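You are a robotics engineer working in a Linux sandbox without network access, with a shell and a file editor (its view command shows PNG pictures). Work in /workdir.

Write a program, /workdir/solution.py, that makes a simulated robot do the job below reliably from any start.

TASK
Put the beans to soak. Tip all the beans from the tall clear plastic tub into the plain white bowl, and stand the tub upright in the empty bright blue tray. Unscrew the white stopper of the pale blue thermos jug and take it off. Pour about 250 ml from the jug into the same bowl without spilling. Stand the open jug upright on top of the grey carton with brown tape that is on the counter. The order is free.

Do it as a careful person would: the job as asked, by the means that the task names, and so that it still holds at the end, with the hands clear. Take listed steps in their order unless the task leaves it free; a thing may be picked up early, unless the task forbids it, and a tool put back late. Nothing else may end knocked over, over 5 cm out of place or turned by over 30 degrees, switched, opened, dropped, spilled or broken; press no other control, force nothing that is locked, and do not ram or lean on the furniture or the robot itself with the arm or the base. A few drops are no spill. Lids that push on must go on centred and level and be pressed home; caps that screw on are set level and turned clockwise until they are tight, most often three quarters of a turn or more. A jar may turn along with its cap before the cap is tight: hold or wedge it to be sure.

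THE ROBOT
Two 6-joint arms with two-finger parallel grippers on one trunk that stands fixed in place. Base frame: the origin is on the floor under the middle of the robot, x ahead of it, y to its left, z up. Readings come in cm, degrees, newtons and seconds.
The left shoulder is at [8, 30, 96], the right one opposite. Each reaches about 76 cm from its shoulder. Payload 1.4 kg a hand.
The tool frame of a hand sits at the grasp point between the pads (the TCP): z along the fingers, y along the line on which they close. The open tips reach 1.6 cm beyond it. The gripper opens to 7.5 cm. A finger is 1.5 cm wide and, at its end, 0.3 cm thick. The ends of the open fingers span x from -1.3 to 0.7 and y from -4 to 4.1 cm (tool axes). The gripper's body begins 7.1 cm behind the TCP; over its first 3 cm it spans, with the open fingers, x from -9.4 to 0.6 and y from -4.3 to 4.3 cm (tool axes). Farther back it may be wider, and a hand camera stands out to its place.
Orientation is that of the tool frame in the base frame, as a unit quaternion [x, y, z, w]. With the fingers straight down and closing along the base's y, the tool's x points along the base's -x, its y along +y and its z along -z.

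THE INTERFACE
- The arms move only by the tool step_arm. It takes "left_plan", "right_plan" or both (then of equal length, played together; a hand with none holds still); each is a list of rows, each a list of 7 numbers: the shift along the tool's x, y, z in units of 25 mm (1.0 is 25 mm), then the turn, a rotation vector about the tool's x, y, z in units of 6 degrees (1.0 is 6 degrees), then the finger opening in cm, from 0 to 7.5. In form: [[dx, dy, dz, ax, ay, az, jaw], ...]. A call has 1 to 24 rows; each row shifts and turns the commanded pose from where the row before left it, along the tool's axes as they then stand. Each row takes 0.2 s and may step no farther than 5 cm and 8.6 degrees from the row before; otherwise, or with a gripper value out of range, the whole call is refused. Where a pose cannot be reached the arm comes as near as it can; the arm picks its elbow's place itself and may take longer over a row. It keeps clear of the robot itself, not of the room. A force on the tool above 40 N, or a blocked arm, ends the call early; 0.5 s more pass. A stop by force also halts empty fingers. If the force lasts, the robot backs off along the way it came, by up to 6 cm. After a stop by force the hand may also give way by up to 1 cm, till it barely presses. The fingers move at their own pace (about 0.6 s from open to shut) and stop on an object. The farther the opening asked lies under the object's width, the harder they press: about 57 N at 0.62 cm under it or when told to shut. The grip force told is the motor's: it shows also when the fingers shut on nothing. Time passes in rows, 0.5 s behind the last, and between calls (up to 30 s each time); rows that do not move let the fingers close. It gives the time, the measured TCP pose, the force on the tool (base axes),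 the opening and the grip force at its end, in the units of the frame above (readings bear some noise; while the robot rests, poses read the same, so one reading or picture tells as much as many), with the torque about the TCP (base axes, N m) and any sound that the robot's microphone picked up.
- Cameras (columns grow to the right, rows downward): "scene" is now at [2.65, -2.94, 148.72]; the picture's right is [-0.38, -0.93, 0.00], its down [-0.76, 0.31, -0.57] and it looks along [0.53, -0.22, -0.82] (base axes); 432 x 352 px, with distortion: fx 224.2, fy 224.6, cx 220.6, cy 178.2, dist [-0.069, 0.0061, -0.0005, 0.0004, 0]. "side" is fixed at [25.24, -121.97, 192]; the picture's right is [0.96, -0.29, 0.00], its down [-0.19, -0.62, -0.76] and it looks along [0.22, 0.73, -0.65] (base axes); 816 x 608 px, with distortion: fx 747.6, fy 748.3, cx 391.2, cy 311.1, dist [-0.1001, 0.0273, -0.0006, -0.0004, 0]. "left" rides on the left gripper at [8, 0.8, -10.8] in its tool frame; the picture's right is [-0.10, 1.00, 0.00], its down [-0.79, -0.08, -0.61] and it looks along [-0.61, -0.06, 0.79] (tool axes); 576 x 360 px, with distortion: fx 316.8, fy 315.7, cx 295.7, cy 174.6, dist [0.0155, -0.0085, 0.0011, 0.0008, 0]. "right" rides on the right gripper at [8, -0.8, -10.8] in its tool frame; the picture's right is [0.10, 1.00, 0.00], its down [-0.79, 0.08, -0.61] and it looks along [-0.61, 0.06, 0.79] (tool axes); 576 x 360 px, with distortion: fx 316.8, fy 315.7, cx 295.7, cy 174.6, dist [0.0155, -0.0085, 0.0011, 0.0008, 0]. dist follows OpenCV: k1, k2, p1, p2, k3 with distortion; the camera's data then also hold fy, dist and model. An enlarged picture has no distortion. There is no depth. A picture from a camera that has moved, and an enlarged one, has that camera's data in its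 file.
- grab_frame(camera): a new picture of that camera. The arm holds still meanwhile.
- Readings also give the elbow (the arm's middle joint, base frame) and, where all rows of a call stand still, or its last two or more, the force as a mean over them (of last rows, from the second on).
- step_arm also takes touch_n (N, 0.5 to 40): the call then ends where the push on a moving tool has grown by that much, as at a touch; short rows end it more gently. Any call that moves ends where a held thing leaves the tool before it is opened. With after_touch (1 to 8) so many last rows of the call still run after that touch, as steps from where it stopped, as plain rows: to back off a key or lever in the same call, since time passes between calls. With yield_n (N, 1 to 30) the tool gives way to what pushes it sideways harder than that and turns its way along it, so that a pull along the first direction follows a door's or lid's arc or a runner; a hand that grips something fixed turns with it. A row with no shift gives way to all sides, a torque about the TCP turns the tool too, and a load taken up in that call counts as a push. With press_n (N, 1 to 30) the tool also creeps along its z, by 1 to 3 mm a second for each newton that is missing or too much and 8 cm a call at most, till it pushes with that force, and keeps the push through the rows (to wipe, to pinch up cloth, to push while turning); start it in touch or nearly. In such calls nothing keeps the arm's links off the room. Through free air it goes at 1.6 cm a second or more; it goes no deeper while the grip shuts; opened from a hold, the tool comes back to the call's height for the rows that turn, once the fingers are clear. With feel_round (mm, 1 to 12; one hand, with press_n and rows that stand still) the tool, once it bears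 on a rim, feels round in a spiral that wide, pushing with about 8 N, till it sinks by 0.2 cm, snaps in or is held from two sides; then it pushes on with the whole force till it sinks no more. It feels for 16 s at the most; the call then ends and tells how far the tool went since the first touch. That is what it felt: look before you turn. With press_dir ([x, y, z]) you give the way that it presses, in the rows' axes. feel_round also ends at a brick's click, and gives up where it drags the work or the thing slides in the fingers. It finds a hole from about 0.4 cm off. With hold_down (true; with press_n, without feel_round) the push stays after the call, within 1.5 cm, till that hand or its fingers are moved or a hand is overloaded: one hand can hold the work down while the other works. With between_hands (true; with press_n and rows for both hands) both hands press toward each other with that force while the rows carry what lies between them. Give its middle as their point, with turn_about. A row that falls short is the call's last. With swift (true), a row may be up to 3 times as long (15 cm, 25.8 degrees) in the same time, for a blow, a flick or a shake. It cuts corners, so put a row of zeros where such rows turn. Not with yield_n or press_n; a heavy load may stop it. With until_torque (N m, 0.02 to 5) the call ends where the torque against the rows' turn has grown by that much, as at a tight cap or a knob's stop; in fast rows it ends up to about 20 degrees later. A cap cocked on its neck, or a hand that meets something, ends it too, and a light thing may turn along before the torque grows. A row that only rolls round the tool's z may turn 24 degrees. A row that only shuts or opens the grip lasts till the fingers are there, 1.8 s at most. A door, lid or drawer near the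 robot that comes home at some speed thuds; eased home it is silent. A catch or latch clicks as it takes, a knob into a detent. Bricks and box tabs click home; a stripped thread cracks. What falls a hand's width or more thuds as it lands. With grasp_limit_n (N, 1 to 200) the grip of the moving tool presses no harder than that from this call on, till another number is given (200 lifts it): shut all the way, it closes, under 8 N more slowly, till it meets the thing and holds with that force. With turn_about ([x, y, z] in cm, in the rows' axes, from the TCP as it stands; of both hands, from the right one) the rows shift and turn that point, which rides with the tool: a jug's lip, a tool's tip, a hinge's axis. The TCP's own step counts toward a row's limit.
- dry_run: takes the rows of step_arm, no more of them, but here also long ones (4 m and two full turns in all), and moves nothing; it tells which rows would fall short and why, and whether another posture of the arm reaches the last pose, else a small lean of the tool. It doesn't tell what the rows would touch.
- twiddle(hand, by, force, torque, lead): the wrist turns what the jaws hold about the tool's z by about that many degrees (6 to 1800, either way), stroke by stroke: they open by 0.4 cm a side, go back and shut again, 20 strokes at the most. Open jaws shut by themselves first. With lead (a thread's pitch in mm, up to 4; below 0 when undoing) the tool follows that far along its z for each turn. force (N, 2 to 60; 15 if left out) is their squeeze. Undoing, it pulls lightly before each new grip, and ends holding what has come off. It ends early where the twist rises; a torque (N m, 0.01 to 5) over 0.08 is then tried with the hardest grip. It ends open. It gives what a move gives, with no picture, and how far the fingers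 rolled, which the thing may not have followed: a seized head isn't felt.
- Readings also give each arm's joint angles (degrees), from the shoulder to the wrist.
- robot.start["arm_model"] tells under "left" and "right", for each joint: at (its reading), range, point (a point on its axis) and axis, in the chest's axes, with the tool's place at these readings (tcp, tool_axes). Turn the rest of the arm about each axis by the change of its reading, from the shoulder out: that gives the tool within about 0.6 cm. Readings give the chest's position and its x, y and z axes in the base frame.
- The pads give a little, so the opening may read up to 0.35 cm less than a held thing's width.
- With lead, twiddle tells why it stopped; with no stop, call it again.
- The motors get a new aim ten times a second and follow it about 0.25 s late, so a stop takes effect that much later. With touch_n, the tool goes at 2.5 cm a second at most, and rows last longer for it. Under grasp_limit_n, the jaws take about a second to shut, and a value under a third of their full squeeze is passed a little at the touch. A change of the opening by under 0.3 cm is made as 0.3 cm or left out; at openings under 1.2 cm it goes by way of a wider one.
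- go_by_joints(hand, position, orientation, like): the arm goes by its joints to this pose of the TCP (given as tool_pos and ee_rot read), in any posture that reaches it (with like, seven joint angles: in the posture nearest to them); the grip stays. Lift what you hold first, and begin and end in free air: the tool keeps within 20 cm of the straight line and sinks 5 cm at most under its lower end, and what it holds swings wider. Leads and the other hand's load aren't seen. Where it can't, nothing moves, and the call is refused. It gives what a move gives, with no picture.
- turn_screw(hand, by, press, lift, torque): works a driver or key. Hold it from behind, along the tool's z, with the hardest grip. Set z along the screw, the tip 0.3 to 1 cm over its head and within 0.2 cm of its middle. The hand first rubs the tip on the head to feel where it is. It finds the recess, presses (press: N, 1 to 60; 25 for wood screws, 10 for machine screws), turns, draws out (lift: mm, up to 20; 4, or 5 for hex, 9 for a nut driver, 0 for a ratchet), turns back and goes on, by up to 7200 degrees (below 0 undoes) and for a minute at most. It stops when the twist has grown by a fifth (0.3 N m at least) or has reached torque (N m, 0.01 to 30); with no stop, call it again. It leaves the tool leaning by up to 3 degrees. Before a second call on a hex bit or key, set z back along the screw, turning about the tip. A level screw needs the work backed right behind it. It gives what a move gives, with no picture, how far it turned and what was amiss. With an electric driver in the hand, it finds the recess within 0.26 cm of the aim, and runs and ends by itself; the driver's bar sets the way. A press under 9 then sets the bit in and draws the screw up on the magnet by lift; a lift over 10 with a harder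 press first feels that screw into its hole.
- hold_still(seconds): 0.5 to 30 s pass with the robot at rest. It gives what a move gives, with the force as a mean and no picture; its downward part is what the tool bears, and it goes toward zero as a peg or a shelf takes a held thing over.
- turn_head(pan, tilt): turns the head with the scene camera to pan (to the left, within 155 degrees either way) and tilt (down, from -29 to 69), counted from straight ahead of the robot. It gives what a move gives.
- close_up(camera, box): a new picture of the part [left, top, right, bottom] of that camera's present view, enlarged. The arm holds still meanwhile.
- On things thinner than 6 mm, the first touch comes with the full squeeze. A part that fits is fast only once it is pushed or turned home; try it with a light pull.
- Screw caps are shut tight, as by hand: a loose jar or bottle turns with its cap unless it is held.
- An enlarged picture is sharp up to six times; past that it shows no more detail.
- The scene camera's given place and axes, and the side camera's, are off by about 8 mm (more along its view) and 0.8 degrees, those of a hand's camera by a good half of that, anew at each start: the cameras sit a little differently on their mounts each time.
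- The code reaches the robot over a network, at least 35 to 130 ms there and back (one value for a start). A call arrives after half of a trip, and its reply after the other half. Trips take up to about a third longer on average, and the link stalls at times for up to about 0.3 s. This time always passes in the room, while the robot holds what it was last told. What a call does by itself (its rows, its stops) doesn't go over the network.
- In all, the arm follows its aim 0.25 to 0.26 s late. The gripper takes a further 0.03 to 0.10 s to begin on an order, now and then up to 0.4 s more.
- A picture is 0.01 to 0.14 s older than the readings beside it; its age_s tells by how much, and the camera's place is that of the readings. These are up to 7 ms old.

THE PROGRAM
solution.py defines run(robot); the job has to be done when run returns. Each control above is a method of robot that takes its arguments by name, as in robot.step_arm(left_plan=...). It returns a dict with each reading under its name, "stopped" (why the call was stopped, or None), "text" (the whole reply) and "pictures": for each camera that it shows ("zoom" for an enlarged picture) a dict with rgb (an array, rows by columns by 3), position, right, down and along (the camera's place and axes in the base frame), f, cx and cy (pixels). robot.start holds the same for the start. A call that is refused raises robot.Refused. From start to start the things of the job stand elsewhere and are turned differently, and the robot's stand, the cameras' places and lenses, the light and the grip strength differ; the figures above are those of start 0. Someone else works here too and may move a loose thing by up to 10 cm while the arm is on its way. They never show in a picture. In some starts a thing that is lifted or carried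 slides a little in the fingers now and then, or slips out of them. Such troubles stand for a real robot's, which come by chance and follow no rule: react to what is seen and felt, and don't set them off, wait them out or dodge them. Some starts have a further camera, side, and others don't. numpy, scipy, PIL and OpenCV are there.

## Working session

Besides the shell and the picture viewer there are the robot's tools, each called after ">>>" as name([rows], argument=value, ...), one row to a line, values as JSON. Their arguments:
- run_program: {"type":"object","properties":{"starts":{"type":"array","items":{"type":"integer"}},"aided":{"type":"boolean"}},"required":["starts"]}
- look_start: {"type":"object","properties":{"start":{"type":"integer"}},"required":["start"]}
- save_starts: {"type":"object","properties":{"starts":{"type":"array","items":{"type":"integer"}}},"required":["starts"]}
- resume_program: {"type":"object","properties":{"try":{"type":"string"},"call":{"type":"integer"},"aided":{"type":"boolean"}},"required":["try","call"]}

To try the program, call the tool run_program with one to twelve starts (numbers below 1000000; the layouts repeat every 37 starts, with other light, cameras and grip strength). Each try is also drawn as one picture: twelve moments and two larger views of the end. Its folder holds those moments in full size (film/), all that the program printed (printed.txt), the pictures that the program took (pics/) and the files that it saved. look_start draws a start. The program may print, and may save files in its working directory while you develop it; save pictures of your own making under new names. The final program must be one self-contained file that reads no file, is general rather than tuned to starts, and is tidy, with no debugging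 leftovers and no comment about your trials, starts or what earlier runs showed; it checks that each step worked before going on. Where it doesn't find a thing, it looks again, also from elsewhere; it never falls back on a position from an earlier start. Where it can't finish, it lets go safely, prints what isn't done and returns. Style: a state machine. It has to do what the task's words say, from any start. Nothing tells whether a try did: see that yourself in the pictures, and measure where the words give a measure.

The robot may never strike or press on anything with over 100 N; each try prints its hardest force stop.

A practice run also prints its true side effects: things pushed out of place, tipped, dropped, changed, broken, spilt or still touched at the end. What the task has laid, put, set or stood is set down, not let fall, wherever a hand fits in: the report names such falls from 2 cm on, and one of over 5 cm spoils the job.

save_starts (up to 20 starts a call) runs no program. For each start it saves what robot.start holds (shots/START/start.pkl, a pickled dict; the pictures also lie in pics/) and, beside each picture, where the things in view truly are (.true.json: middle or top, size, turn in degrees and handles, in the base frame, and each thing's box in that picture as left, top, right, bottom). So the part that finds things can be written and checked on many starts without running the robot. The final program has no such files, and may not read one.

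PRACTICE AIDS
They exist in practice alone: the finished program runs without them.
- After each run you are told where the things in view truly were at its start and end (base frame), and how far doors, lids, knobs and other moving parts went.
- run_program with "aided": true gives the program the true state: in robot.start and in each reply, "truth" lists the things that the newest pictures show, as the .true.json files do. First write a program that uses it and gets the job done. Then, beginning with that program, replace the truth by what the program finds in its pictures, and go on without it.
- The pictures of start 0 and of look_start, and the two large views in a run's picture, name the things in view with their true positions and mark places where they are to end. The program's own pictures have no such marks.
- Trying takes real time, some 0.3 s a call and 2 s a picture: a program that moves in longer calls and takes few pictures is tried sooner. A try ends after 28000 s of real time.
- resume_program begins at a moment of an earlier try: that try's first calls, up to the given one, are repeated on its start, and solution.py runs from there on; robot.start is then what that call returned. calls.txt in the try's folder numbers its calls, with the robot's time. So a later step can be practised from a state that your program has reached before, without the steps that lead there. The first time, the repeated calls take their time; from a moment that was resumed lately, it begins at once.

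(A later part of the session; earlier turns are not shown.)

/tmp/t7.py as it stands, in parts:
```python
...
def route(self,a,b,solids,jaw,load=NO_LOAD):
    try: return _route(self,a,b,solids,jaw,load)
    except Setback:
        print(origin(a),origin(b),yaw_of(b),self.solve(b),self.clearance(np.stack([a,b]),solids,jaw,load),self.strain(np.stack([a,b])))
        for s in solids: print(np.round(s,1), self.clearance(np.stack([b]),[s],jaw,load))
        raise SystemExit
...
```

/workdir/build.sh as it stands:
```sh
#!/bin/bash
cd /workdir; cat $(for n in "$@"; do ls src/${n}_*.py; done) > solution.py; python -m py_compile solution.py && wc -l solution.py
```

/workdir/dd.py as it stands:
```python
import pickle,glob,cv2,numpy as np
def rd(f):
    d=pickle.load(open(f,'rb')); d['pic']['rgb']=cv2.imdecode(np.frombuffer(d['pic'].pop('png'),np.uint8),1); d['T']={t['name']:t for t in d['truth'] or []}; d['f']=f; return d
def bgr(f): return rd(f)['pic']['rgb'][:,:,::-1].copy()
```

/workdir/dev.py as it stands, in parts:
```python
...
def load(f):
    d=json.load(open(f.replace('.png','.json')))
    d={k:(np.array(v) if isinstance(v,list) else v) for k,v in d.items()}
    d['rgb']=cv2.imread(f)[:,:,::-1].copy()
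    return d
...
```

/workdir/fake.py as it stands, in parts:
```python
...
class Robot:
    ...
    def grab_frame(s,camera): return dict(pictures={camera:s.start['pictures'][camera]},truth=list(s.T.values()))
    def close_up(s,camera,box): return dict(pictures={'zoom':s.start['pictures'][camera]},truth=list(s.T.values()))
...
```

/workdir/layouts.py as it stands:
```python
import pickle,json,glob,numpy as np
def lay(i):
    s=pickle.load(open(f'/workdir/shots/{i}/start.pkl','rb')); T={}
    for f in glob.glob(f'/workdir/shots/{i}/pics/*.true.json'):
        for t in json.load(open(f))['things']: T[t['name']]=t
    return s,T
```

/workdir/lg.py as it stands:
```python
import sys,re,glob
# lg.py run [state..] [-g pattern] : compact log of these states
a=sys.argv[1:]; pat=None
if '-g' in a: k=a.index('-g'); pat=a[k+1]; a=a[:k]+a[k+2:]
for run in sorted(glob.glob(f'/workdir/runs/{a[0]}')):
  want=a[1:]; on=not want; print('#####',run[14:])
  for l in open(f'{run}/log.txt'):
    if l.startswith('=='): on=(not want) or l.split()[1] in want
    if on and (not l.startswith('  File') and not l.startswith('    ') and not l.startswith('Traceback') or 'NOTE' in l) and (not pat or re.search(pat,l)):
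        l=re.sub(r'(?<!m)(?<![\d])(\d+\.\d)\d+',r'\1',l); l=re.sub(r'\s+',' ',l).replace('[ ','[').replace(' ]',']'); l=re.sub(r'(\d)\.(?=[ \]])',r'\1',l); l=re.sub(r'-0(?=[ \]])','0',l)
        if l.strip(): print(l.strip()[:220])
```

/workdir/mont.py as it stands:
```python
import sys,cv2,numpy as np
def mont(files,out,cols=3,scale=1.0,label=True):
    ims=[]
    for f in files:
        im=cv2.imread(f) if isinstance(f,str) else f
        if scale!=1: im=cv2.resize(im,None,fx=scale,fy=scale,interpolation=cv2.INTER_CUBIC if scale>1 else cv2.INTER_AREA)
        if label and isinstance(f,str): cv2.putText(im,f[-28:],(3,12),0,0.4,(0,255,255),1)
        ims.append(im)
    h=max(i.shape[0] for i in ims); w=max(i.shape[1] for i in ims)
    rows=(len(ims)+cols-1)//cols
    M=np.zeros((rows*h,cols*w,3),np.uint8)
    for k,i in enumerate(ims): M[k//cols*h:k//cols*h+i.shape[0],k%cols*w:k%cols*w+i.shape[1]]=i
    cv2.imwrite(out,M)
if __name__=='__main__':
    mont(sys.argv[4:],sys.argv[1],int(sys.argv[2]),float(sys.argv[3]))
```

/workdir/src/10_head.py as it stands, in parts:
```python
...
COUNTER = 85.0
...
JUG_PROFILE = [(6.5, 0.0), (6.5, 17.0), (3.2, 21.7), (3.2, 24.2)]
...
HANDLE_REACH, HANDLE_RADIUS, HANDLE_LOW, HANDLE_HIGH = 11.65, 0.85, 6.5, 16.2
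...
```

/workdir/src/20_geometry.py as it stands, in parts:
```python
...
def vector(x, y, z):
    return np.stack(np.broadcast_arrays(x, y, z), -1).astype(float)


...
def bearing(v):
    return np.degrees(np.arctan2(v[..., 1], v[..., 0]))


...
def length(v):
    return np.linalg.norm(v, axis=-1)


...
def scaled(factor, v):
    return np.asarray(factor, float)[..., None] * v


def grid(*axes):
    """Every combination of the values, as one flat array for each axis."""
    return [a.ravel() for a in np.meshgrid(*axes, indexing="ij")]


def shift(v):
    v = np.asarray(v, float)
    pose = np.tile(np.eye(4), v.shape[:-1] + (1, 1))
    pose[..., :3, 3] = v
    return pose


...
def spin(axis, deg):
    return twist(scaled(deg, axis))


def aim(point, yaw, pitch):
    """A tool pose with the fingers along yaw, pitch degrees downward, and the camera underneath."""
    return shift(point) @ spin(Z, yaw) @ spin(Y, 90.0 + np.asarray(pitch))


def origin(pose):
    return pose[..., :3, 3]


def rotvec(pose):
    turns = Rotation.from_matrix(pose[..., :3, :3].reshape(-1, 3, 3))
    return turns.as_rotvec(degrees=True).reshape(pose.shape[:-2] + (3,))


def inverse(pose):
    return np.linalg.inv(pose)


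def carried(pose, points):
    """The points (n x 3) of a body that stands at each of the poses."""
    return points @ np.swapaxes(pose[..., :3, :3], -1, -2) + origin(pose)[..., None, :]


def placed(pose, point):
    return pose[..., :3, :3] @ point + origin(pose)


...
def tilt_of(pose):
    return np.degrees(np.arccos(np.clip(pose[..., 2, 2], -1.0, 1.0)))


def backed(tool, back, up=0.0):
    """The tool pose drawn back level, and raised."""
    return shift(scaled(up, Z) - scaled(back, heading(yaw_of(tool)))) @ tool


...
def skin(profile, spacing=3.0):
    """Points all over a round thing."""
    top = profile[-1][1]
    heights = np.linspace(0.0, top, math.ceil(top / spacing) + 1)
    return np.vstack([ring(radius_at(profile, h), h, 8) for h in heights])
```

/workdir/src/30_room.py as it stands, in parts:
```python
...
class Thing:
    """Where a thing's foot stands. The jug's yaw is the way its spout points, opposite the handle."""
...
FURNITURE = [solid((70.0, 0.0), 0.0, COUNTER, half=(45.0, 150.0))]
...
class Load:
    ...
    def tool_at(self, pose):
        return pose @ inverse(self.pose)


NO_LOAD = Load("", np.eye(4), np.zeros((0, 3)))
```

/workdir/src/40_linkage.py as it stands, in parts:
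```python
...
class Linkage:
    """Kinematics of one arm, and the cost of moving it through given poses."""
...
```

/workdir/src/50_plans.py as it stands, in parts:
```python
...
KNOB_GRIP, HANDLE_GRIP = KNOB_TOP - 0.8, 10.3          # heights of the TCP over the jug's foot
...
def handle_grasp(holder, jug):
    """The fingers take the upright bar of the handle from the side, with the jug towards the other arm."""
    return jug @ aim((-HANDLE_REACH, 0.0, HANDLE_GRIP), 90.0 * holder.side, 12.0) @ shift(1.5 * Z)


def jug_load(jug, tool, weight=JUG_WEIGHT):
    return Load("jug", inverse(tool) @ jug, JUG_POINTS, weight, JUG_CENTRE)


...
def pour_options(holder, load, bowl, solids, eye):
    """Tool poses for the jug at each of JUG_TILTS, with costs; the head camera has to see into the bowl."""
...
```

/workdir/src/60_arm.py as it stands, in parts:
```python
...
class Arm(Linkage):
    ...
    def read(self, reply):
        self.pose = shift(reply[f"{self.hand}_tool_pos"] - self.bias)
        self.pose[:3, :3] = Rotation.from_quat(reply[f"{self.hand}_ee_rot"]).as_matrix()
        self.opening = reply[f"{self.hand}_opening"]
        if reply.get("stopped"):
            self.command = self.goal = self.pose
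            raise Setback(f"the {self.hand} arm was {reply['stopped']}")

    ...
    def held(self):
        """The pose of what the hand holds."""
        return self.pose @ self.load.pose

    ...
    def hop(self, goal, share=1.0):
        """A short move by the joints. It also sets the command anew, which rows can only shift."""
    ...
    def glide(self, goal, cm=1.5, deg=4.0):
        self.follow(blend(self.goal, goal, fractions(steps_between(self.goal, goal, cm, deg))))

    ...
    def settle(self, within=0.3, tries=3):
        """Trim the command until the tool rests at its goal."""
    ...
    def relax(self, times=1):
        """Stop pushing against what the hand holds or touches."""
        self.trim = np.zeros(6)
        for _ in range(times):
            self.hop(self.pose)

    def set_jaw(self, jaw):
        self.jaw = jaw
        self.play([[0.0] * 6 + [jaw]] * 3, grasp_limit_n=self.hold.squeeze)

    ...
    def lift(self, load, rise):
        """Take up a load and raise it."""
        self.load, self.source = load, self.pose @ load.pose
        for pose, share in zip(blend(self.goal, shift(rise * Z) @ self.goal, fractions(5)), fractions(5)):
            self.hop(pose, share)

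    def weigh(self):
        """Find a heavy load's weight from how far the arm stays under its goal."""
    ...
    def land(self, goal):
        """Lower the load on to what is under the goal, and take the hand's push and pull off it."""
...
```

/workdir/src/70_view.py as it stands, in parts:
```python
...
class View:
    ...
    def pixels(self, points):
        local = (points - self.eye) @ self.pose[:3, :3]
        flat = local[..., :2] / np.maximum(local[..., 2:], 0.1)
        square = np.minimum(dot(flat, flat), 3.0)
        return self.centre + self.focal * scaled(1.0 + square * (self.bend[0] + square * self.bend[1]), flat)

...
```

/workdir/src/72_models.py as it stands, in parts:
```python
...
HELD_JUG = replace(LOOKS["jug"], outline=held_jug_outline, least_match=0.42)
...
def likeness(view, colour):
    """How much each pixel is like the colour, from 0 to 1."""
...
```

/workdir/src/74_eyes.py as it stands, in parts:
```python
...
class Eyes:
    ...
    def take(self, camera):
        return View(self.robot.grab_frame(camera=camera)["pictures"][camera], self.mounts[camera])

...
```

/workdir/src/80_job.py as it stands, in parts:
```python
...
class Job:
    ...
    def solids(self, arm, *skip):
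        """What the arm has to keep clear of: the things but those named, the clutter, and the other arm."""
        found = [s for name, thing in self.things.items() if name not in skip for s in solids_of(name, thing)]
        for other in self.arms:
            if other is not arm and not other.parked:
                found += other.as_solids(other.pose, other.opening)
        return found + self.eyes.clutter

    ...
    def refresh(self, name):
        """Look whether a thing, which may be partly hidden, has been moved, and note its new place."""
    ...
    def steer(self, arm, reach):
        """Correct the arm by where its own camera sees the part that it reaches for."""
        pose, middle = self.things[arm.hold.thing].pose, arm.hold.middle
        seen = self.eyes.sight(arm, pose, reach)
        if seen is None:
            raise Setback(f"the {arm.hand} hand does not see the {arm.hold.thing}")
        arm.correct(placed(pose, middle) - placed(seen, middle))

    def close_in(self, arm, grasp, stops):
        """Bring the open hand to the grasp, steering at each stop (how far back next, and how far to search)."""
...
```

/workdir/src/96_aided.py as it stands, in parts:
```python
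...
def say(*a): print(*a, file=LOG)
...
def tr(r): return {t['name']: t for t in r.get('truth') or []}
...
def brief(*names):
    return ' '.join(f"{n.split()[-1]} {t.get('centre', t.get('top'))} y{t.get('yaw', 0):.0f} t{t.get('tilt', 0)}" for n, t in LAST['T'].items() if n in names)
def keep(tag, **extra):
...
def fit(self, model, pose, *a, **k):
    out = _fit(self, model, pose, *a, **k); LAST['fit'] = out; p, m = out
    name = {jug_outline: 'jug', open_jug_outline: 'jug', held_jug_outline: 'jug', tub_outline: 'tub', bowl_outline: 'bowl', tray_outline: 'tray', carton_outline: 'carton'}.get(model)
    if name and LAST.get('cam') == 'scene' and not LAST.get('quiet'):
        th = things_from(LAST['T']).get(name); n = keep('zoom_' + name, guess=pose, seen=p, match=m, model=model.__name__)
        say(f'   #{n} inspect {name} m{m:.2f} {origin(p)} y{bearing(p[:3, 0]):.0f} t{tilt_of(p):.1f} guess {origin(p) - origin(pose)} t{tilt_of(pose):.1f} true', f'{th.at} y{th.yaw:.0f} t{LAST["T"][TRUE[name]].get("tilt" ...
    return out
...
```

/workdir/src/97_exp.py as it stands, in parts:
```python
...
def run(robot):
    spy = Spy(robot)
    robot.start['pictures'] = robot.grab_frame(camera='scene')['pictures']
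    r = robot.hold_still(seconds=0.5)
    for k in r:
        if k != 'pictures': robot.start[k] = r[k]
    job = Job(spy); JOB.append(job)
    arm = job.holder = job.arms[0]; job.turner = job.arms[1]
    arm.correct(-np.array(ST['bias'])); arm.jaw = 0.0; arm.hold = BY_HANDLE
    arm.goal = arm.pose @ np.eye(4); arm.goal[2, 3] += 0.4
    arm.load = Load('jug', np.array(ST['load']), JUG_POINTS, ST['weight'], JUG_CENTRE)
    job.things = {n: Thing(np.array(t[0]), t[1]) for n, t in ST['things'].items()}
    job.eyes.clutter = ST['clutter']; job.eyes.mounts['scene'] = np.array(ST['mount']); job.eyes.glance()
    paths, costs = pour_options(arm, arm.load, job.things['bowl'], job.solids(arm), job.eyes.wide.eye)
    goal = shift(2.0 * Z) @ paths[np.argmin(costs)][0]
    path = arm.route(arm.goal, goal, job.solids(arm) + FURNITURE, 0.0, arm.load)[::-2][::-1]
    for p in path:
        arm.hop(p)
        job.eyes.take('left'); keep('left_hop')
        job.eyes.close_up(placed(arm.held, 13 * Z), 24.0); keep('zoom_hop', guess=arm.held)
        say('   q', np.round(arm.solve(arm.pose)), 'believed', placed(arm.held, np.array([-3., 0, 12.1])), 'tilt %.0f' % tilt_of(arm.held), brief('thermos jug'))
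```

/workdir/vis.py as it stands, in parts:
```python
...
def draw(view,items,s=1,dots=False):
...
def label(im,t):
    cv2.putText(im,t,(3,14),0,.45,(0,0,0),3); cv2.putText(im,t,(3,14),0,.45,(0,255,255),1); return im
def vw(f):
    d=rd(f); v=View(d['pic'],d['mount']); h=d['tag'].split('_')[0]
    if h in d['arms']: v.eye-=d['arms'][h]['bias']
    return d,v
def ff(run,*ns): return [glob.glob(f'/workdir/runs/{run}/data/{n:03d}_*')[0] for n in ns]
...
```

View /tmp/m.png

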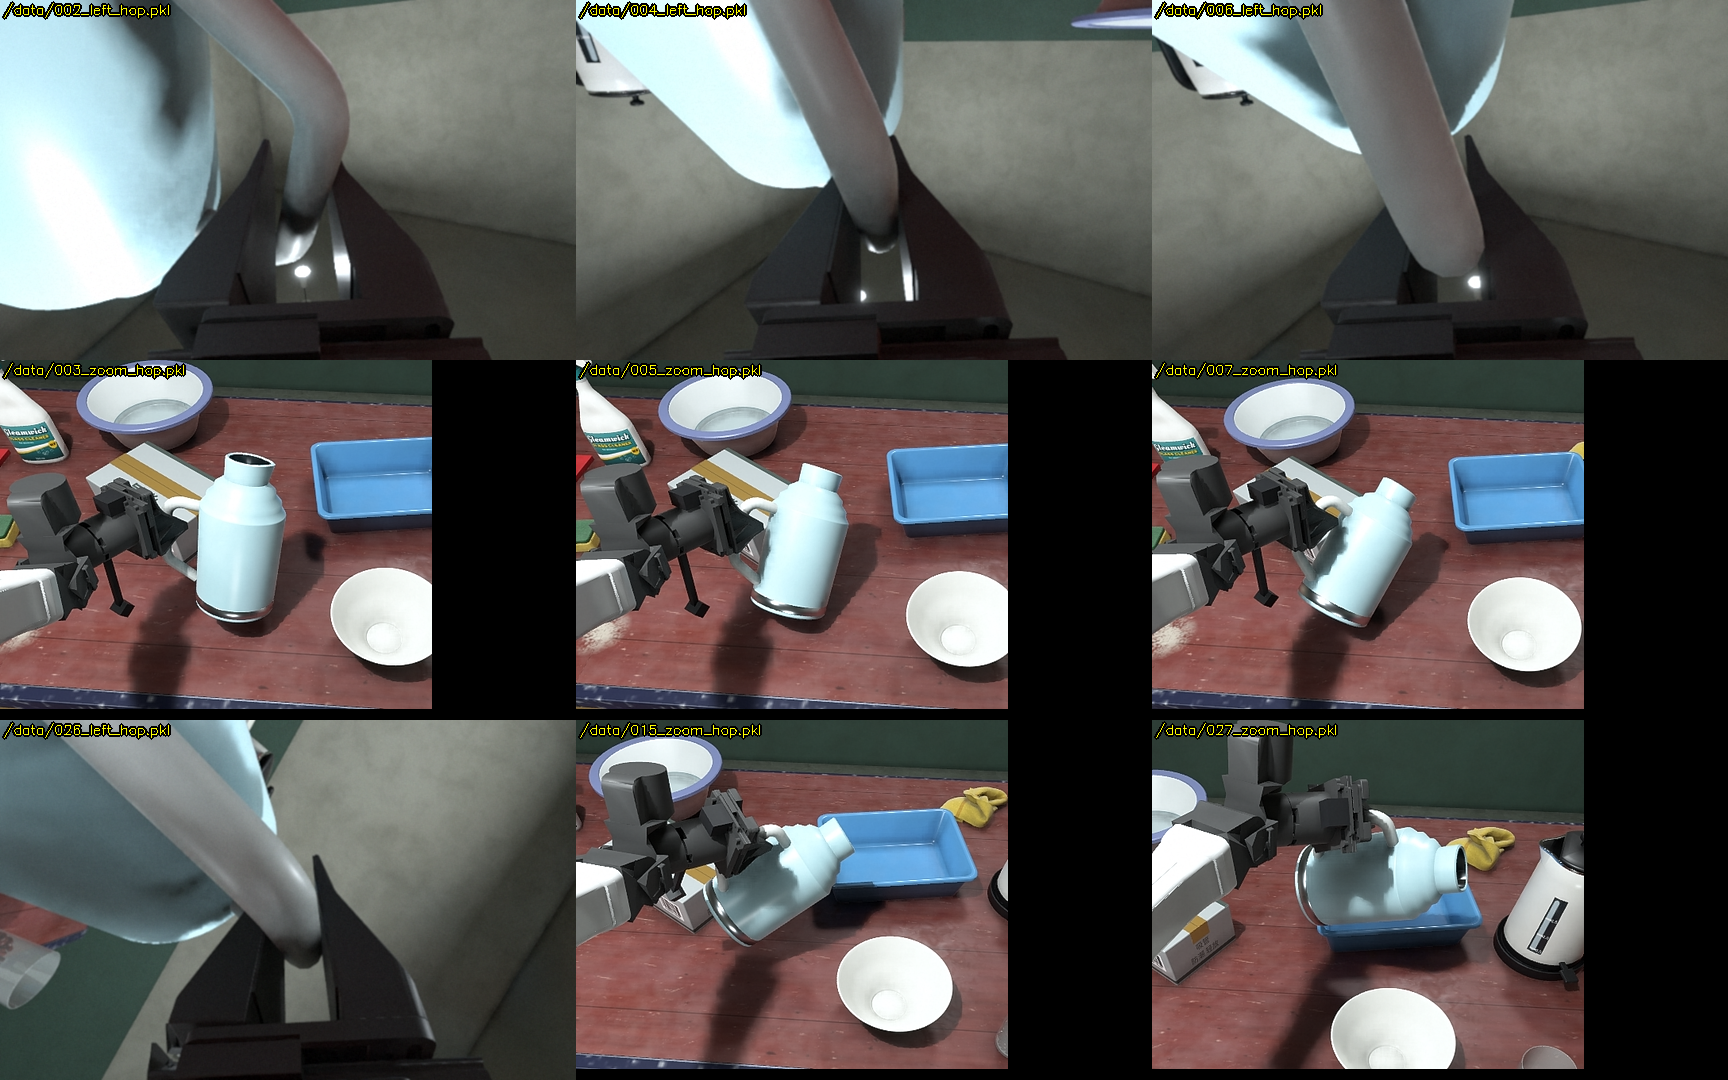

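```bash
cd /workdir; python - <<'E'
s=open('/workdir/src/97_exp.py').read()
k=s.index("    for p in path:")
s=s[:k]+'''    def tell(tag):
        r = robot.grab_frame(camera='scene'); LAST['T'] = tr(r)
        say('  ', tag, 'op', arm.opening, 'F', r.get('left_finger_force'), 'believed', placed(arm.held, np.array([-3., 0, 12.1])), 'tilt %.0f' % tilt_of(arm.held), brief('thermos jug'))
    tell('start')
    base = arm.goal
    for dz in np.arange(0.8, 8.1, 0.8):
        arm.hop(shift(dz * Z) @ base); tell('up %.1f' % dz)
    for dz in (4.0, 8.0, 4.0, 8.0, 12.0):
        arm.hop(shift(dz * Z) @ base); tell('jump %.1f' % dz)
'''
open('/workdir/src/97_exp.py','w').write(s)
E
./build.sh 10 20 30 40 50 60 70 72 74 80 95 96 97
```

```text
1839 solution.py
```

>>> resume_program(try="020_start14", call=387, aided=true)

```text
start 14: the program ran to its end; ended at 401 s after 34 calls; force stops 0; side effects: thermos is still touched; picture: runs/022_start14/film.png
truly, at the start (base frame, cm): bean tub middle [37.0, -28.8, 90.5], turned 117.0 degrees; noodle bowl middle [42.8, -7.5, 89.2], turned -153.0 degrees; blue tray top [79.4, -7.9, 85.3], turned -171.0 degrees; thermos jug middle [44.3, 18.2, 97.1], turned -135.0 degrees; spare straw carton middle [70.9, 38.1, 89.5], turned 57.0 degrees; kettle switch middle [61.6, -40.2, 88.8], turned to 0.0 degrees (shut 0.0, open 14.0); tool drawer middle [50.6, -33.8, 70.4], slid to 0.0 (shut 0.0, open 33.0); kettle base middle [72.6, -38.3, 86.1], turned -110.0 degrees; kettle middle [71.5, -41.3, 96.4], turned -110.0 degrees; thermos stopper middle [46.4, 20.3, 109.3], turned -135.0 degrees; stock drawer middle [50.6, 22.7, 70.4], slid to 0.0 (shut 0.0, open 33.0); kettle lid middle [72.5, -38.7, 106.5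], turned to -0.0 degrees (shut 0.0, open 82.0); blue tray middle [79.4, -7.9, 88.7], turned -171.0 degrees
truly, at the end (base frame, cm): bean tub middle [37.0, -28.8, 90.5], turned 117.0 degrees; noodle bowl middle [42.8, -7.5, 89.2], turned -153.0 degrees; blue tray top [79.4, -7.9, 85.3], turned -171.0 degrees; thermos jug middle [48.1, 20.0, 110.5], turned 76.0 degrees; spare straw carton middle [70.9, 38.1, 89.5], turned 57.0 degrees; thermos stopper middle [39.5, -50.7, 87.3], turned -163.0 degrees; stock drawer middle [50.6, 22.7, 70.4], slid to 0.0 (shut 0.0, open 33.0)
truly, parts that move: kettle switch turns from 0 (shut) to 14 (open) degrees: 0 at the start, 0 to 0 on the way, 0 at the end; tool drawer slides from 0 (shut) to 330 (open) mm: 0 at the start, 0 to 0 on the way, 0 at the end; stock drawer slides from 0 (shut) to 330 (open) mm: 0 at the start, 0 to 0 on the way, 0 at the end; kettle lid turns from 0 (shut) to 82 (open) degrees: -0 at the start, -0 to -0 on the way, -0 at the end
```

```bash
cd /workdir; python lg.py '022_start14' | cut -c1-200
```

```text
##### 022_start14
start op 1.4 F None believed [47 20.6 99.8] tilt 2 jug [46.1, 20.7, 99.4] y63 t1
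[2 387] l hop at [51.8 26.9 100.3] err [-0.1 -0.6 1.1] [-3 0 -1] W 14.4 op 3.0
up 0.8 op 3.0 F None believed [46.8 20.1 102.4] tilt 4 jug [46.5, 20.1, 99.2] y63 t17
[3 388] l hop at [51.7 27.2 99.6] err [-0.2 -0.3 -0.4] [-1 1 0] W 14.4 op 1.5
up 1.6 op 1.5 F None believed [46.7 20.4 101.6] tilt 1 jug [47.4, 19.9, 100.0] y73 t12
[4 389] l hop at [51.8 27.3 100.5] err [-0.1 -0.2 -0.3] [-1 1 0] W 14.4 op 1.5
up 2.4 op 1.5 F None believed [46.9 20.4 102.5] tilt 2 jug [47.6, 19.9, 100.9] y73 t12
[5 390] l hop at [51.9 27.3 101.3] err [0 -0.2 -0.3] [-1 1 0] W 14.4 op 1.5
up 3.2 op 1.5 F None believed [47 20.4 103.3] tilt 2 jug [47.6, 20.0, 101.7] y73 t12
[6 391] l hop at [51.9 27.3 102.2] err [0 -0.2 -0.2] [-1 1 0] W 14.4 op 1.5
up 4.0 op 1.5 F None believed [47 20.4 104.2] tilt 2 jug [47.7, 20.0, 102.5] y73 t12
[7 392] l hop at [51.8 27.3 102.8] err [-0.1 -0.2 -0.4] [-1 1 0] W 14.4 op 1.5
up 4.8 op 1.5 F None believed [46.9 20.4 104.8] tilt 2 jug [47.6, 20.0, 103.1] y74 t11
[8 393] l hop at [51.9 27.4 103.7] err [-0.1 -0.1 -0.3] [-1 1 0] W 14.4 op 1.5
up 5.6 op 1.5 F None believed [47 20.5 105.7] tilt 2 jug [47.7, 20.0, 104.0] y74 t11
[9 394] l hop at [51.9 27.3 104.5] err [-0.1 -0.2 -0.3] [-1 1 0] W 14.4 op 1.5
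up 6.4 op 1.5 F None believed [47 20.4 106.5] tilt 2 jug [47.7, 20.0, 104.8] y74 t11
[10 395] l hop at [51.9 27.3 105.3] err [0 -0.2 -0.4] [-1 1 0] W 14.4 op 1.5
up 7.2 op 1.5 F None believed [47 20.4 107.3] tilt 2 jug [47.8, 20.0, 105.5] y74 t11
[11 396] l hop at [51.9 27.4 106] err [-0.1 -0.1 -0.4] [-1 1 0] W 14.4 op 1.5
up 8.0 op 1.5 F None believed [47 20.4 108] tilt 2 jug [47.7, 20.0, 106.3] y74 t11
[12 397] l hop at [51.9 27.4 103.6] err [0 -0.1 1.1] [-1 -1 0] W 14.4 op 1.5
jump 4.0 op 1.5 F None believed [47 20.5 105.4] tilt 3 jug [47.8, 20.0, 103.8] y74 t10
[13 398] l hop at [51.9 27.4 106.1] err [-0.1 -0.1 -0.3] [-1 1 0] W 14.4 op 1.5
jump 8.0 op 1.5 F None believed [47 20.5 108.1] tilt 1 jug [47.8, 20.0, 106.5] y74 t11
[14 399] l hop at [51.8 27.4 103.5] err [-0.1 -0.1 1.1] [-1 0 0] W 14.4 op 1.5
jump 4.0 op 1.5 F None believed [46.9 20.5 105.4] tilt 3 jug [47.7, 20.0, 103.7] y74 t10
[15 400] l hop at [51.9 27.4 106.1] err [0 -0.1 -0.3] [-1 1 0] W 14.4 op 1.5
jump 8.0 op 1.5 F None believed [47 20.5 108.1] tilt 1 jug [47.9, 20.0, 106.4] y75 t11
[16 401] l hop at [52 27.4 110.4] err [0.1 -0.1 0] [-1 0 0] W 14.4 op 1.5
jump 12.0 op 1.5 F None believed [47.1 20.5 112.3] tilt 2 jug [48.1, 20.0, 110.6] y76 t10
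```

```bash
cd /workdir; python - <<'E'
s=open('/workdir/src/97_exp.py').read()
k=s.index("    paths, costs = pour_options")
head=s[:k]
open('/workdir/old/exp_head.txt','w').write(head)
open('/workdir/src/97_exp.py','w').write(head+'''    DEEP, HIGH, PITCH = 3.7, 9.0, 12.0
    def tell(tag):
        r = robot.grab_frame(camera='scene'); LAST['T'] = tr(r)
        say('  ', tag, 'op', arm.opening, 'believed', placed(arm.held, np.array([-3., 0, 12.1])), 'tilt %.0f' % tilt_of(arm.held), brief('thermos jug'))
    at = origin(arm.held); src = Thing(vector(at[0], at[1], COUNTER), float(bearing(arm.held[:3, 0])))
    arm.land(arm.load.tool_at(src.pose)); tell('landed')
    arm.load = NO_LOAD; arm.set_jaw(4.6); job.things['jug'] = src; job.refresh('jug'); jug = job.things['jug'].pose
    grasp = jug @ aim((-HANDLE_REACH, 0.0, HIGH), 90.0, PITCH) @ shift(DEEP * Z)
    arm.glide(backed(grasp, 4.0)); job.close_in(arm, grasp, [(0.0, 2.0)])
    job.eyes.take('left'); keep('left_hop'); tell('in')
    arm.set_jaw(0.0); arm.relax(3)
    job.eyes.take('left'); keep('left_hop'); job.eyes.close_up(placed(jug, vector(-8, 0, 11.)), 12.0); keep('zoom_hop'); tell('shut')
    arm.lift(jug_load(job.things.pop('jug').pose, arm.pose, 10.0), 3.0); tell('lift'); arm.weigh(); tell('weigh')
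    paths, costs = pour_options(arm, arm.load, job.things['bowl'], job.solids(arm), job.eyes.wide.eye)
    goal = shift(2.0 * Z) @ paths[np.argmin(costs)][0]
    path = arm.route(arm.goal, goal, job.solids(arm) + FURNITURE, 0.0, arm.load)[::-2][::-1]
    for k, p in enumerate(path):
        arm.hop(p); tell('hop')
        if k < 3 or k == len(path) - 1:
            job.eyes.take('left'); keep('left_hop')
            job.eyes.close_up(placed(arm.held, 13 * Z), 24.0); keep('zoom_hop', guess=arm.held)
''')
E
./build.sh 10 20 30 40 50 60 70 72 74 80 95 96 97
```

```text
1848 solution.py
```

>>> resume_program(try="020_start14", call=387, aided=true)

```text
start 14: the program crashed; ended at 406 s after 29 calls; force stops 0; side effects: thermos is still touched; picture: runs/023_start14/film.png
truly, at the start (base frame, cm): bean tub middle [37.0, -28.8, 90.5], turned 117.0 degrees; noodle bowl middle [42.8, -7.5, 89.2], turned -153.0 degrees; blue tray top [79.4, -7.9, 85.3], turned -171.0 degrees; thermos jug middle [44.3, 18.2, 97.1], turned -135.0 degrees; spare straw carton middle [70.9, 38.1, 89.5], turned 57.0 degrees; kettle switch middle [61.6, -40.2, 88.8], turned to 0.0 degrees (shut 0.0, open 14.0); tool drawer middle [50.6, -33.8, 70.4], slid to 0.0 (shut 0.0, open 33.0); kettle base middle [72.6, -38.3, 86.1], turned -110.0 degrees; kettle middle [71.5, -41.3, 96.4], turned -110.0 degrees; thermos stopper middle [46.4, 20.3, 109.3], turned -135.0 degrees; stock drawer middle [50.6, 22.7, 70.4], slid to 0.0 (shut 0.0, open 33.0); kettle lid middle [72.5, -38.7, 106.5], turned to -0.0 degrees (shut 0.0, open 82.0); blue tray middle [79.4, -7.9, 88.7], turned -171.0 degrees
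truly, at the end (base frame, cm): bean tub middle [37.0, -28.8, 90.5], turned 117.0 degrees; noodle bowl middle [42.8, -7.5, 89.2], turned -153.0 degrees; blue tray top [79.4, -7.9, 85.3], turned -171.0 degrees; thermos jug middle [47.5, 20.6, 97.1], turned 52.0 degrees; spare straw carton middle [70.9, 38.1, 89.5], turned 57.0 degrees; stock drawer middle [50.6, 22.7, 70.4], slid to 0.0 (shut 0.0, open 33.0); thermos stopper middle [39.5, -50.7, 87.3], turned -163.0 degrees; blue tray middle [79.4, -7.9, 88.7], turned -171.0 degrees
truly, parts that move: kettle switch turns from 0 (shut) to 14 (open) degrees: 0 at the start, 0 to 0 on the way, 0 at the end; tool drawer slides from 0 (shut) to 330 (open) mm: 0 at the start, 0 to 0 on the way, 0 at the end; stock drawer slides from 0 (shut) to 330 (open) mm: 0 at the start, 0 to 0 on the way, 0 at the end; kettle lid turns from 0 (shut) to 82 (open) degrees: -0 at the start, -0 to -0 on the way, -0 at the end
Traceback (most recent call last):
  File "solution.py", line 1836, in run
    arm.glide(backed(grasp, 4.0)); job.close_in(arm, grasp, [(0.0, 2.0)])
                                   ~~~~~~~~~~~~^^^^^^^^^^^^^^^^^^^^^^^^^^
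  File "solution.py", line 1383, in close_in
    self.steer(arm, 1.5)
    ~~~~~~~~~~^^^^^^^^^^
  File "solution.py", line 1372, in steer
    raise Setback(f"the {arm.hand} hand does not see the {arm.hold.thing}")
<run_path>.Setback: the left hand does not see the jug
```

```bash
cd /workdir; python lg.py '023_start14' | grep -v "l hop" | cut -c1-160
```

```text
##### 023_start14
[15 398] l land at [52.5 27.6 95.5] err [0 0 0] [0 0 0] W 0.0 op 1.4
landed op 1.4 believed [47.4 20.8 97.2] tilt 3 jug [46.5, 20.9, 97.2] y61 t1
NOTE 16 step_arm left joints allow a turn about the tool's z of: [100.0, -130.0]
[16 399] l set_jaw at [52.5 27.6 95.4] err [0 0 0] [0 0 0] W 0.0 op 4.5
#2 inspect jug m0.55 [45.9 18.1 85] y-112 t0.7 guess [-0.3 0.1 0] t0.0 true [45 18.4 85] y-120 t0
#4 inspect jug m0.57 [46 18.1 84.8] y-121 t0.8 guess [0.2 0.1 -0.4] t0.9 true [45 18.4 85] y-120 t0
#5 inspect jug m0.56 [46 18.2 84.7] y-121 t0.6 guess [-3.6 -2.3 3.3] t1.2 true [45 18.4 85] y-120 t0
[21 402] l glide at [50.9 28.6 93.7] err [0.1 -0.1 0.4] [0 0 -1] W 0.0 op 4.5
[22 403] l settle at [50.8 28.8 93.3] err [0 0 0] [0 0 0] W 0.0 op 4.5
#6 sight handle m0.51 off [0.3 -0.2 0.3] rot [4 -1 -2] bias [-0.7 0 -0.3] jug [46.5, 21.0, 97.1] y60 t0 stopper [39.5, -50.7, 87.3] y-163 t0
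[24 405] l glide at [54 27.5 93] err [-0.4 0.4 -0.2] [0 0 1] W 0.0 op 4.5
[25 406] l settle at [54.4 27.3 93] err [-0.1 0.2 -0.2] [0 0 1] W 0.0 op 4.5
#7 sight handle m0.30 off [1.8 -0.3 -0.3] rot [3 2 -4] bias [-0.5 -0.4 -0.1] jug [47.5, 20.6, 97.1] y52 t0 stopper [39.5, -50.7, 87.3] y-163 t0
```

```bash
cd /workdir; cat > /tmp/a.py <<'E'
exec(open('/workdir/vis.py').read())
ims=[]
for f in ff('023_start14',6,7):
    d,v=vw(f); ims.append(label(draw(v,[(d['seen'],handle_outline,(0,255,0)),(d['guess'],handle_outline,(0,0,255))],1.4),f[-22:]))
mont(ims,'/tmp/m.png',2)
E
python /tmp/a.py; ls runs/023_start14/film | tail -4
```

```text
08_400s.png
09_400s.png
10_406s.png
11_406s.png
```

View /tmp/m.png

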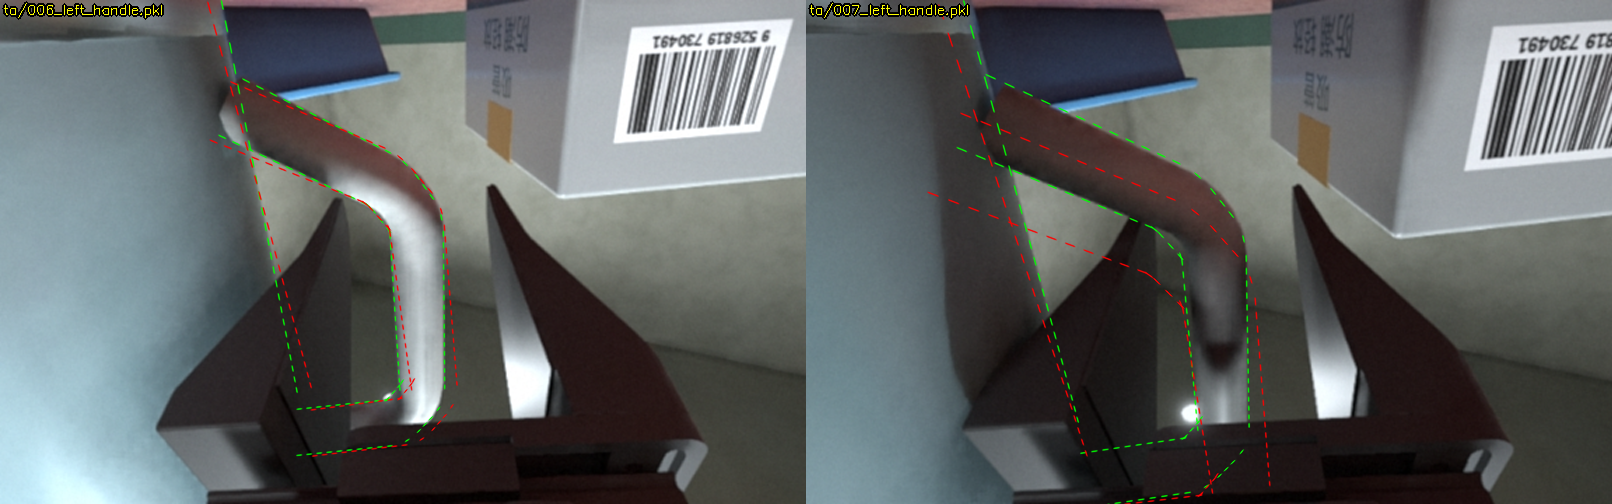

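View /workdir/runs/023_start14/film/11_406s.png

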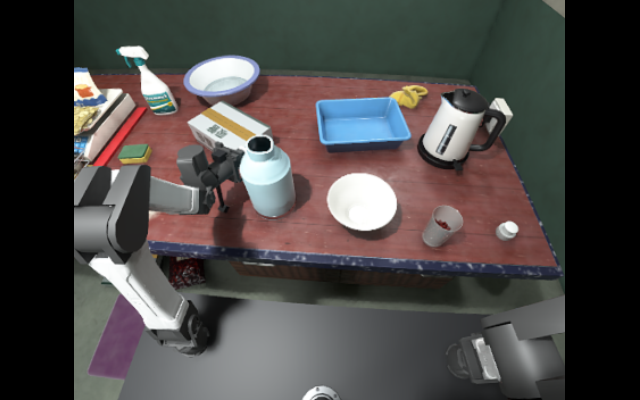

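```bash
cd /workdir; python - <<'E'
head=open('/workdir/old/exp_head.txt').read()
open('/workdir/src/97_exp.py','w').write(head+'''    HIGH, PITCH = 10.3, 12.0
    def tell(tag):
        r = robot.grab_frame(camera='scene'); LAST['T'] = tr(r)
        say('  ', tag, 'op', arm.opening, 'at', placed(inverse(jug), origin(arm.pose)), brief('thermos jug'))
    at = origin(arm.held); src = Thing(vector(at[0], at[1], COUNTER), float(bearing(arm.held[:3, 0]))); jug = src.pose
    arm.land(arm.load.tool_at(src.pose)); tell('landed')
    arm.load = NO_LOAD; arm.set_jaw(4.6); job.things['jug'] = src; job.refresh('jug'); jug = job.things['jug'].pose
    g = lambda d: jug @ aim((-HANDLE_REACH, 0.0, HIGH), 90.0, PITCH) @ shift(d * Z)
    arm.glide(g(0.0)); arm.settle(); job.steer(arm, 2.0)
    for d in np.arange(1.0, 4.6, 0.5):
        arm.hop(g(d)); arm.settle(0.25, 1); tell('deep %.1f' % d)
        if d in (2.0, 3.0, 4.0):
            job.eyes.take('left'); keep('left_hop'); job.eyes.close_up(placed(jug, vector(-10, 0, 11.)), 10.0); keep('zoom_hop')
    r = robot.close_up(camera='side', box=[0, 0, 815, 607]) if 0 else None
''')
E
./build.sh 10 20 30 40 50 60 70 72 74 80 95 96 97
```

```text
1841 solution.py
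```

>>> resume_program(try="020_start14", call=387, aided=true)

```text
start 14: the program ran to its end; ended at 415 s after 51 calls; force stops 0; side effects: thermos is still touched; picture: runs/024_start14/film.png
truly, at the start (base frame, cm): bean tub middle [37.0, -28.8, 90.5], turned 117.0 degrees; noodle bowl middle [42.8, -7.5, 89.2], turned -153.0 degrees; blue tray top [79.4, -7.9, 85.3], turned -171.0 degrees; thermos jug middle [44.3, 18.2, 97.1], turned -135.0 degrees; spare straw carton middle [70.9, 38.1, 89.5], turned 57.0 degrees; kettle switch middle [61.6, -40.2, 88.8], turned to 0.0 degrees (shut 0.0, open 14.0); tool drawer middle [50.6, -33.8, 70.4], slid to 0.0 (shut 0.0, open 33.0); kettle base middle [72.6, -38.3, 86.1], turned -110.0 degrees; kettle middle [71.5, -41.3, 96.4], turned -110.0 degrees; thermos stopper middle [46.4, 20.3, 109.3], turned -135.0 degrees; stock drawer middle [50.6, 22.7, 70.4], slid to 0.0 (shut 0.0, open 33.0); kettle lid middle [72.5, -38.7, 106.5], turned to -0.0 degrees (shut 0.0, open 82.0); blue tray middle [79.4, -7.9, 88.7], turned -171.0 degrees
truly, at the end (base frame, cm): bean tub middle [37.0, -28.8, 90.5], turned 117.0 degrees; noodle bowl middle [42.8, -7.5, 89.2], turned -153.0 degrees; blue tray top [79.4, -7.9, 85.3], turned -171.0 degrees; thermos jug middle [48.2, 20.3, 97.1], turned 47.0 degrees; spare straw carton middle [70.9, 38.1, 89.5], turned 57.0 degrees; stock drawer middle [50.6, 22.7, 70.4], slid to 0.0 (shut 0.0, open 33.0); thermos stopper middle [39.5, -50.7, 87.3], turned -163.0 degrees; blue tray middle [79.4, -7.9, 88.7], turned -171.0 degrees
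truly, parts that move: kettle switch turns from 0 (shut) to 14 (open) degrees: 0 at the start, 0 to 0 on the way, 0 at the end; tool drawer slides from 0 (shut) to 330 (open) mm: 0 at the start, 0 to 0 on the way, 0 at the end; stock drawer slides from 0 (shut) to 330 (open) mm: 0 at the start, 0 to 0 on the way, 0 at the end; kettle lid turns from 0 (shut) to 82 (open) degrees: -0 at the start, -0 to -0 on the way, -0 at the end
```

```bash
cd /workdir; python lg.py '024_start14' | grep -v "l hop\|settle" | cut -c1-160
```

```text
##### 024_start14
[15 398] l land at [52.6 27.6 95.5] err [0 0 0] [0 0 0] W 0.0 op 1.4
landed op 1.4 at [-11.4 1.8 10.5] jug [46.6, 20.9, 97.2] y61 t1
NOTE 16 step_arm left joints allow a turn about the tool's z of: [100.0, -130.0]
[16 399] l set_jaw at [52.6 27.5 95.5] err [0 0 0] [0 0 0] W 0.0 op 4.5
#2 inspect jug m0.56 [46.2 18.1 84.5] y-113 t0.6 guess [0 0.1 -0.5] t0.0 true [45 18.3 85] y-120 t0
#4 inspect jug m0.59 [46 18 84.9] y-120 t0.6 guess [0 0 -0.1] t0.7 true [45 18.3 85] y-120 t0
#5 inspect jug m0.58 [46.1 18.1 84.9] y-120 t0.9 guess [-3.6 -2.3 3.4] t1.4 true [45 18.3 85] y-120 t0
[21 403] l glide at [51.2 28.4 95] err [0.1 -0.1 -0.3] [0 0 -1] W 0.0 op 4.5
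#6 sight handle m0.51 off [0.3 -0.1 0.4] rot [4 -1 -2] bias [-0.7 0 -0.3] jug [46.5, 20.9, 97.1] y60 t0 stopper [39.5, -50.7, 87.3] y-163 t0
deep 1.0 op 4.5 at [-11.6 0.9 9.9] jug [46.5, 20.9, 97.1] y60 t0
deep 1.5 op 4.5 at [-11.7 1.3 10] jug [46.5, 20.9, 97.1] y60 t0
deep 2.0 op 4.5 at [-11.7 1.9 9.7] jug [46.8, 20.8, 97.1] y58 t0
deep 2.5 op 4.5 at [-11.7 2.4 9.7] jug [47.1, 20.7, 97.1] y56 t0
deep 3.0 op 4.5 at [-11.8 2.8 9.6] jug [47.4, 20.7, 97.1] y54 t0
deep 3.5 op 4.5 at [-11.7 3.3 9.5] jug [47.7, 20.6, 97.1] y51 t0
deep 4.0 op 4.5 at [-11.8 3.8 9.4] jug [47.9, 20.5, 97.1] y50 t0
deep 4.5 op 4.5 at [-11.9 4.5 9.3] jug [48.2, 20.3, 97.1] y47 t0
```

```bash
cd /workdir; cat > t_track.py <<'E'
exec(open('/workdir/vis.py').read())
import sys
BAR = vector(-HANDLE_REACH, 0.0, HANDLE_GRIP)
def about(point, turn): return shift(point) @ turn @ shift(np.negative(point))
def slipped(arm):
    nominal = inverse(handle_grasp(arm, np.eye(4)))
    nod, swing, slide = grid(np.arange(-75.0, 76.0, 12.5), np.arange(-90.0, 91.0, 18.0), [-3.0, 0.0, 3.0])
    return about(placed(nominal, BAR), spin(Y, nod)) @ nominal @ about(BAR, spin(Z, swing)) @ shift(scaled(slide, Z))
def cover(view, poses):
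    blue = cv2.resize(likeness(view, 'pale blue'), None, fx=0.25, fy=0.25, interpolation=cv2.INTER_AREA)
    blue = np.minimum(blue, 0.4) - 0.15
    px = (view.pixels(carried(poses, skin(JUG_PROFILE, 8.0))) / 4).astype(np.int32)
    return np.array([blue[cv2.fillConvexPoly(np.zeros(blue.shape, np.uint8), cv2.convexHull(p), 1) > 0].sum() for p in px])
def track(view, arm, tool):
    poses = tool @ slipped(arm); scores = cover(view, poses); fits = []
    ends = carried(poses, np.array([[0, 0, 0.], [0, 0, 24.]]))
    for _ in range(5):
        k = np.argmax(scores); fits.append(view.fit(held_jug_outline, poses[k], (3., 3., 3., 12., 12., 8.), HELD_JUG.middle))
        scores[length(ends - ends[k]).max(-1) < 5.0] = -1e9
    return fits
if __name__ == '__main__':
    fs = sorted(glob.glob('/workdir/runs/021_start14/data/*zoom_hop*'))[::2] + ff('020_start14', 131, 169, 245, 283, 359) + ff('020_start0', 131, 160)
    for f in sorted(glob.glob('/workdir/runs/020_start1/data/*zoom_jug*')):
        d = rd(f)
        if d['model'] == 'held_jug_outline' and tilt_of(d['guess']) > 40: fs.append(f)
    ims = []
    for f in fs:
        d, v = vw(f); h = max(d['arms'], key=lambda h: d['arms'][h]['weight']); a = d['arms'][h]; arm = Linkage(h)
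        t0 = time.time(); p0, m0 = v.fit(held_jug_outline, d['guess'], (3., 3., 3., 9., 9., 4.), HELD_JUG.middle); t1 = time.time()
        fits = track(v, arm, a['pose']); p, m = max(fits, key=lambda x: x[1])
        T = {t['name']: t for t in d['truth']}.get('thermos jug', {})
        L = inverse(a['pose']) @ p; N = inverse(handle_grasp(arm, np.eye(4)))
        print(f[-32:-8], 'm0 %.2f' % m0, np.round([x[1] for x in fits], 2), 'tilt %.0f' % tilt_of(p), T.get('tilt'), 'rot', np.round(rotvec(L @ inverse(N))), 'bar', placed(L, BAR), 'cpu %.1f %.1f' % (t1 - t0, time.time() - t1))
        ims.append(label(draw(v, [(p, open_jug_outline, (0, 0, 255))]), f[-30:-8] + ' %.2f' % m))
    mont(ims, '/tmp/m.png', 4)
E
python t_track.py
```

```text
21_start14/data/003_zoom m0 0.28 [0.69 0.7  0.69 0.65 0.67] tilt 24 25 rot [-20.  27.  -4.] bar [ 2.58  0.65 -0.1 ] cpu 0.4 1.7
21_start14/data/007_zoom m0 0.25 [0.6  0.52 0.56 0.39 0.26] tilt 53 57 rot [-67.  45.  17.] bar [ 1.01  0.54 -4.1 ] cpu 0.4 1.5
21_start14/data/011_zoom m0 0.27 [0.64 0.57 0.57 0.58 0.38] tilt 55 58 rot [-74.  45.  18.] bar [ 2.38  0.45 -2.19] cpu 0.3 1.5
21_start14/data/015_zoom m0 0.24 [0.66 0.61 0.61 0.65 0.36] tilt 62 62 rot [-73.  50.  20.] bar [-0.42 -1.37 -4.52] cpu 0.3 1.6
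21_start14/data/019_zoom m0 0.36 [0.65 0.65 0.46 0.46 0.66] tilt 66 64 rot [-75.  52.  19.] bar [-1.33 -3.07 -4.5 ] cpu 0.3 1.6
21_start14/data/023_zoom m0 0.32 [0.49 0.39 0.57 0.35 0.48] tilt 70 68 rot [-41.  48.   6.] bar [ 0.7   0.29 -2.43] cpu 0.3 1.7
21_start14/data/027_zoom m0 0.37 [0.45 0.59 0.52 0.39 0.44] tilt 68 67 rot [-38.  45.   4.] bar [ 0.71 -0.29 -2.51] cpu 0.3 1.7
20_start14/data/131_zoom m0 0.34 [0.62 0.61 0.42 0.38 0.45] tilt 69 68 rot [-41.  42.   3.] bar [ 0.56 -0.62 -2.63] cpu 0.4 1.7
20_start14/data/169_zoom m0 0.30 [0.66 0.31 0.42 0.38 0.69] tilt 63 65 rot [-16.  23.  -5.] bar [ 1.54 -1.41 -2.16] cpu 0.4 1.8
20_start14/data/245_zoom m0 0.29 [0.4  0.26 0.25 0.52 0.49] tilt 61 63 rot [-1. 23. -5.] bar [ 4.77  2.75 -6.05] cpu 0.3 1.4
20_start14/data/283_zoom m0 0.29 [0.54 0.25 0.39 0.54 0.52] tilt 61 63 rot [ 1. 23. -5.] bar [ 4.54  2.75 -5.79] cpu 0.3 1.4
20_start14/data/359_zoom m0 0.27 [0.53 0.27 0.4  0.53 0.51] tilt 61 63 rot [ 1. 23. -5.] bar [ 4.7   2.55 -5.71] cpu 0.3 1.4
020_start0/data/131_zoom m0 0.79 [0.79 0.37 0.76 0.44 0.47] tilt 57 58 rot [2. 7. 1.] bar [ 0.66 -0.22 -1.25] cpu 0.3 1.4
020_start0/data/160_zoom m0 0.59 [0.49 0.42 0.56 0.48 0.4 ] tilt 13 10 rot [-9. 17. -5.] bar [ 0.46 -0.88 -0.96] cpu 0.3 1.4
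020_start1/data/067_zoom m0 0.47 [0.35 0.28 0.46 0.3  0.32] tilt 59 59 rot [-6.  0. -2.] bar [-0.21 -0.77 -3.19] cpu 0.3 1.4
```

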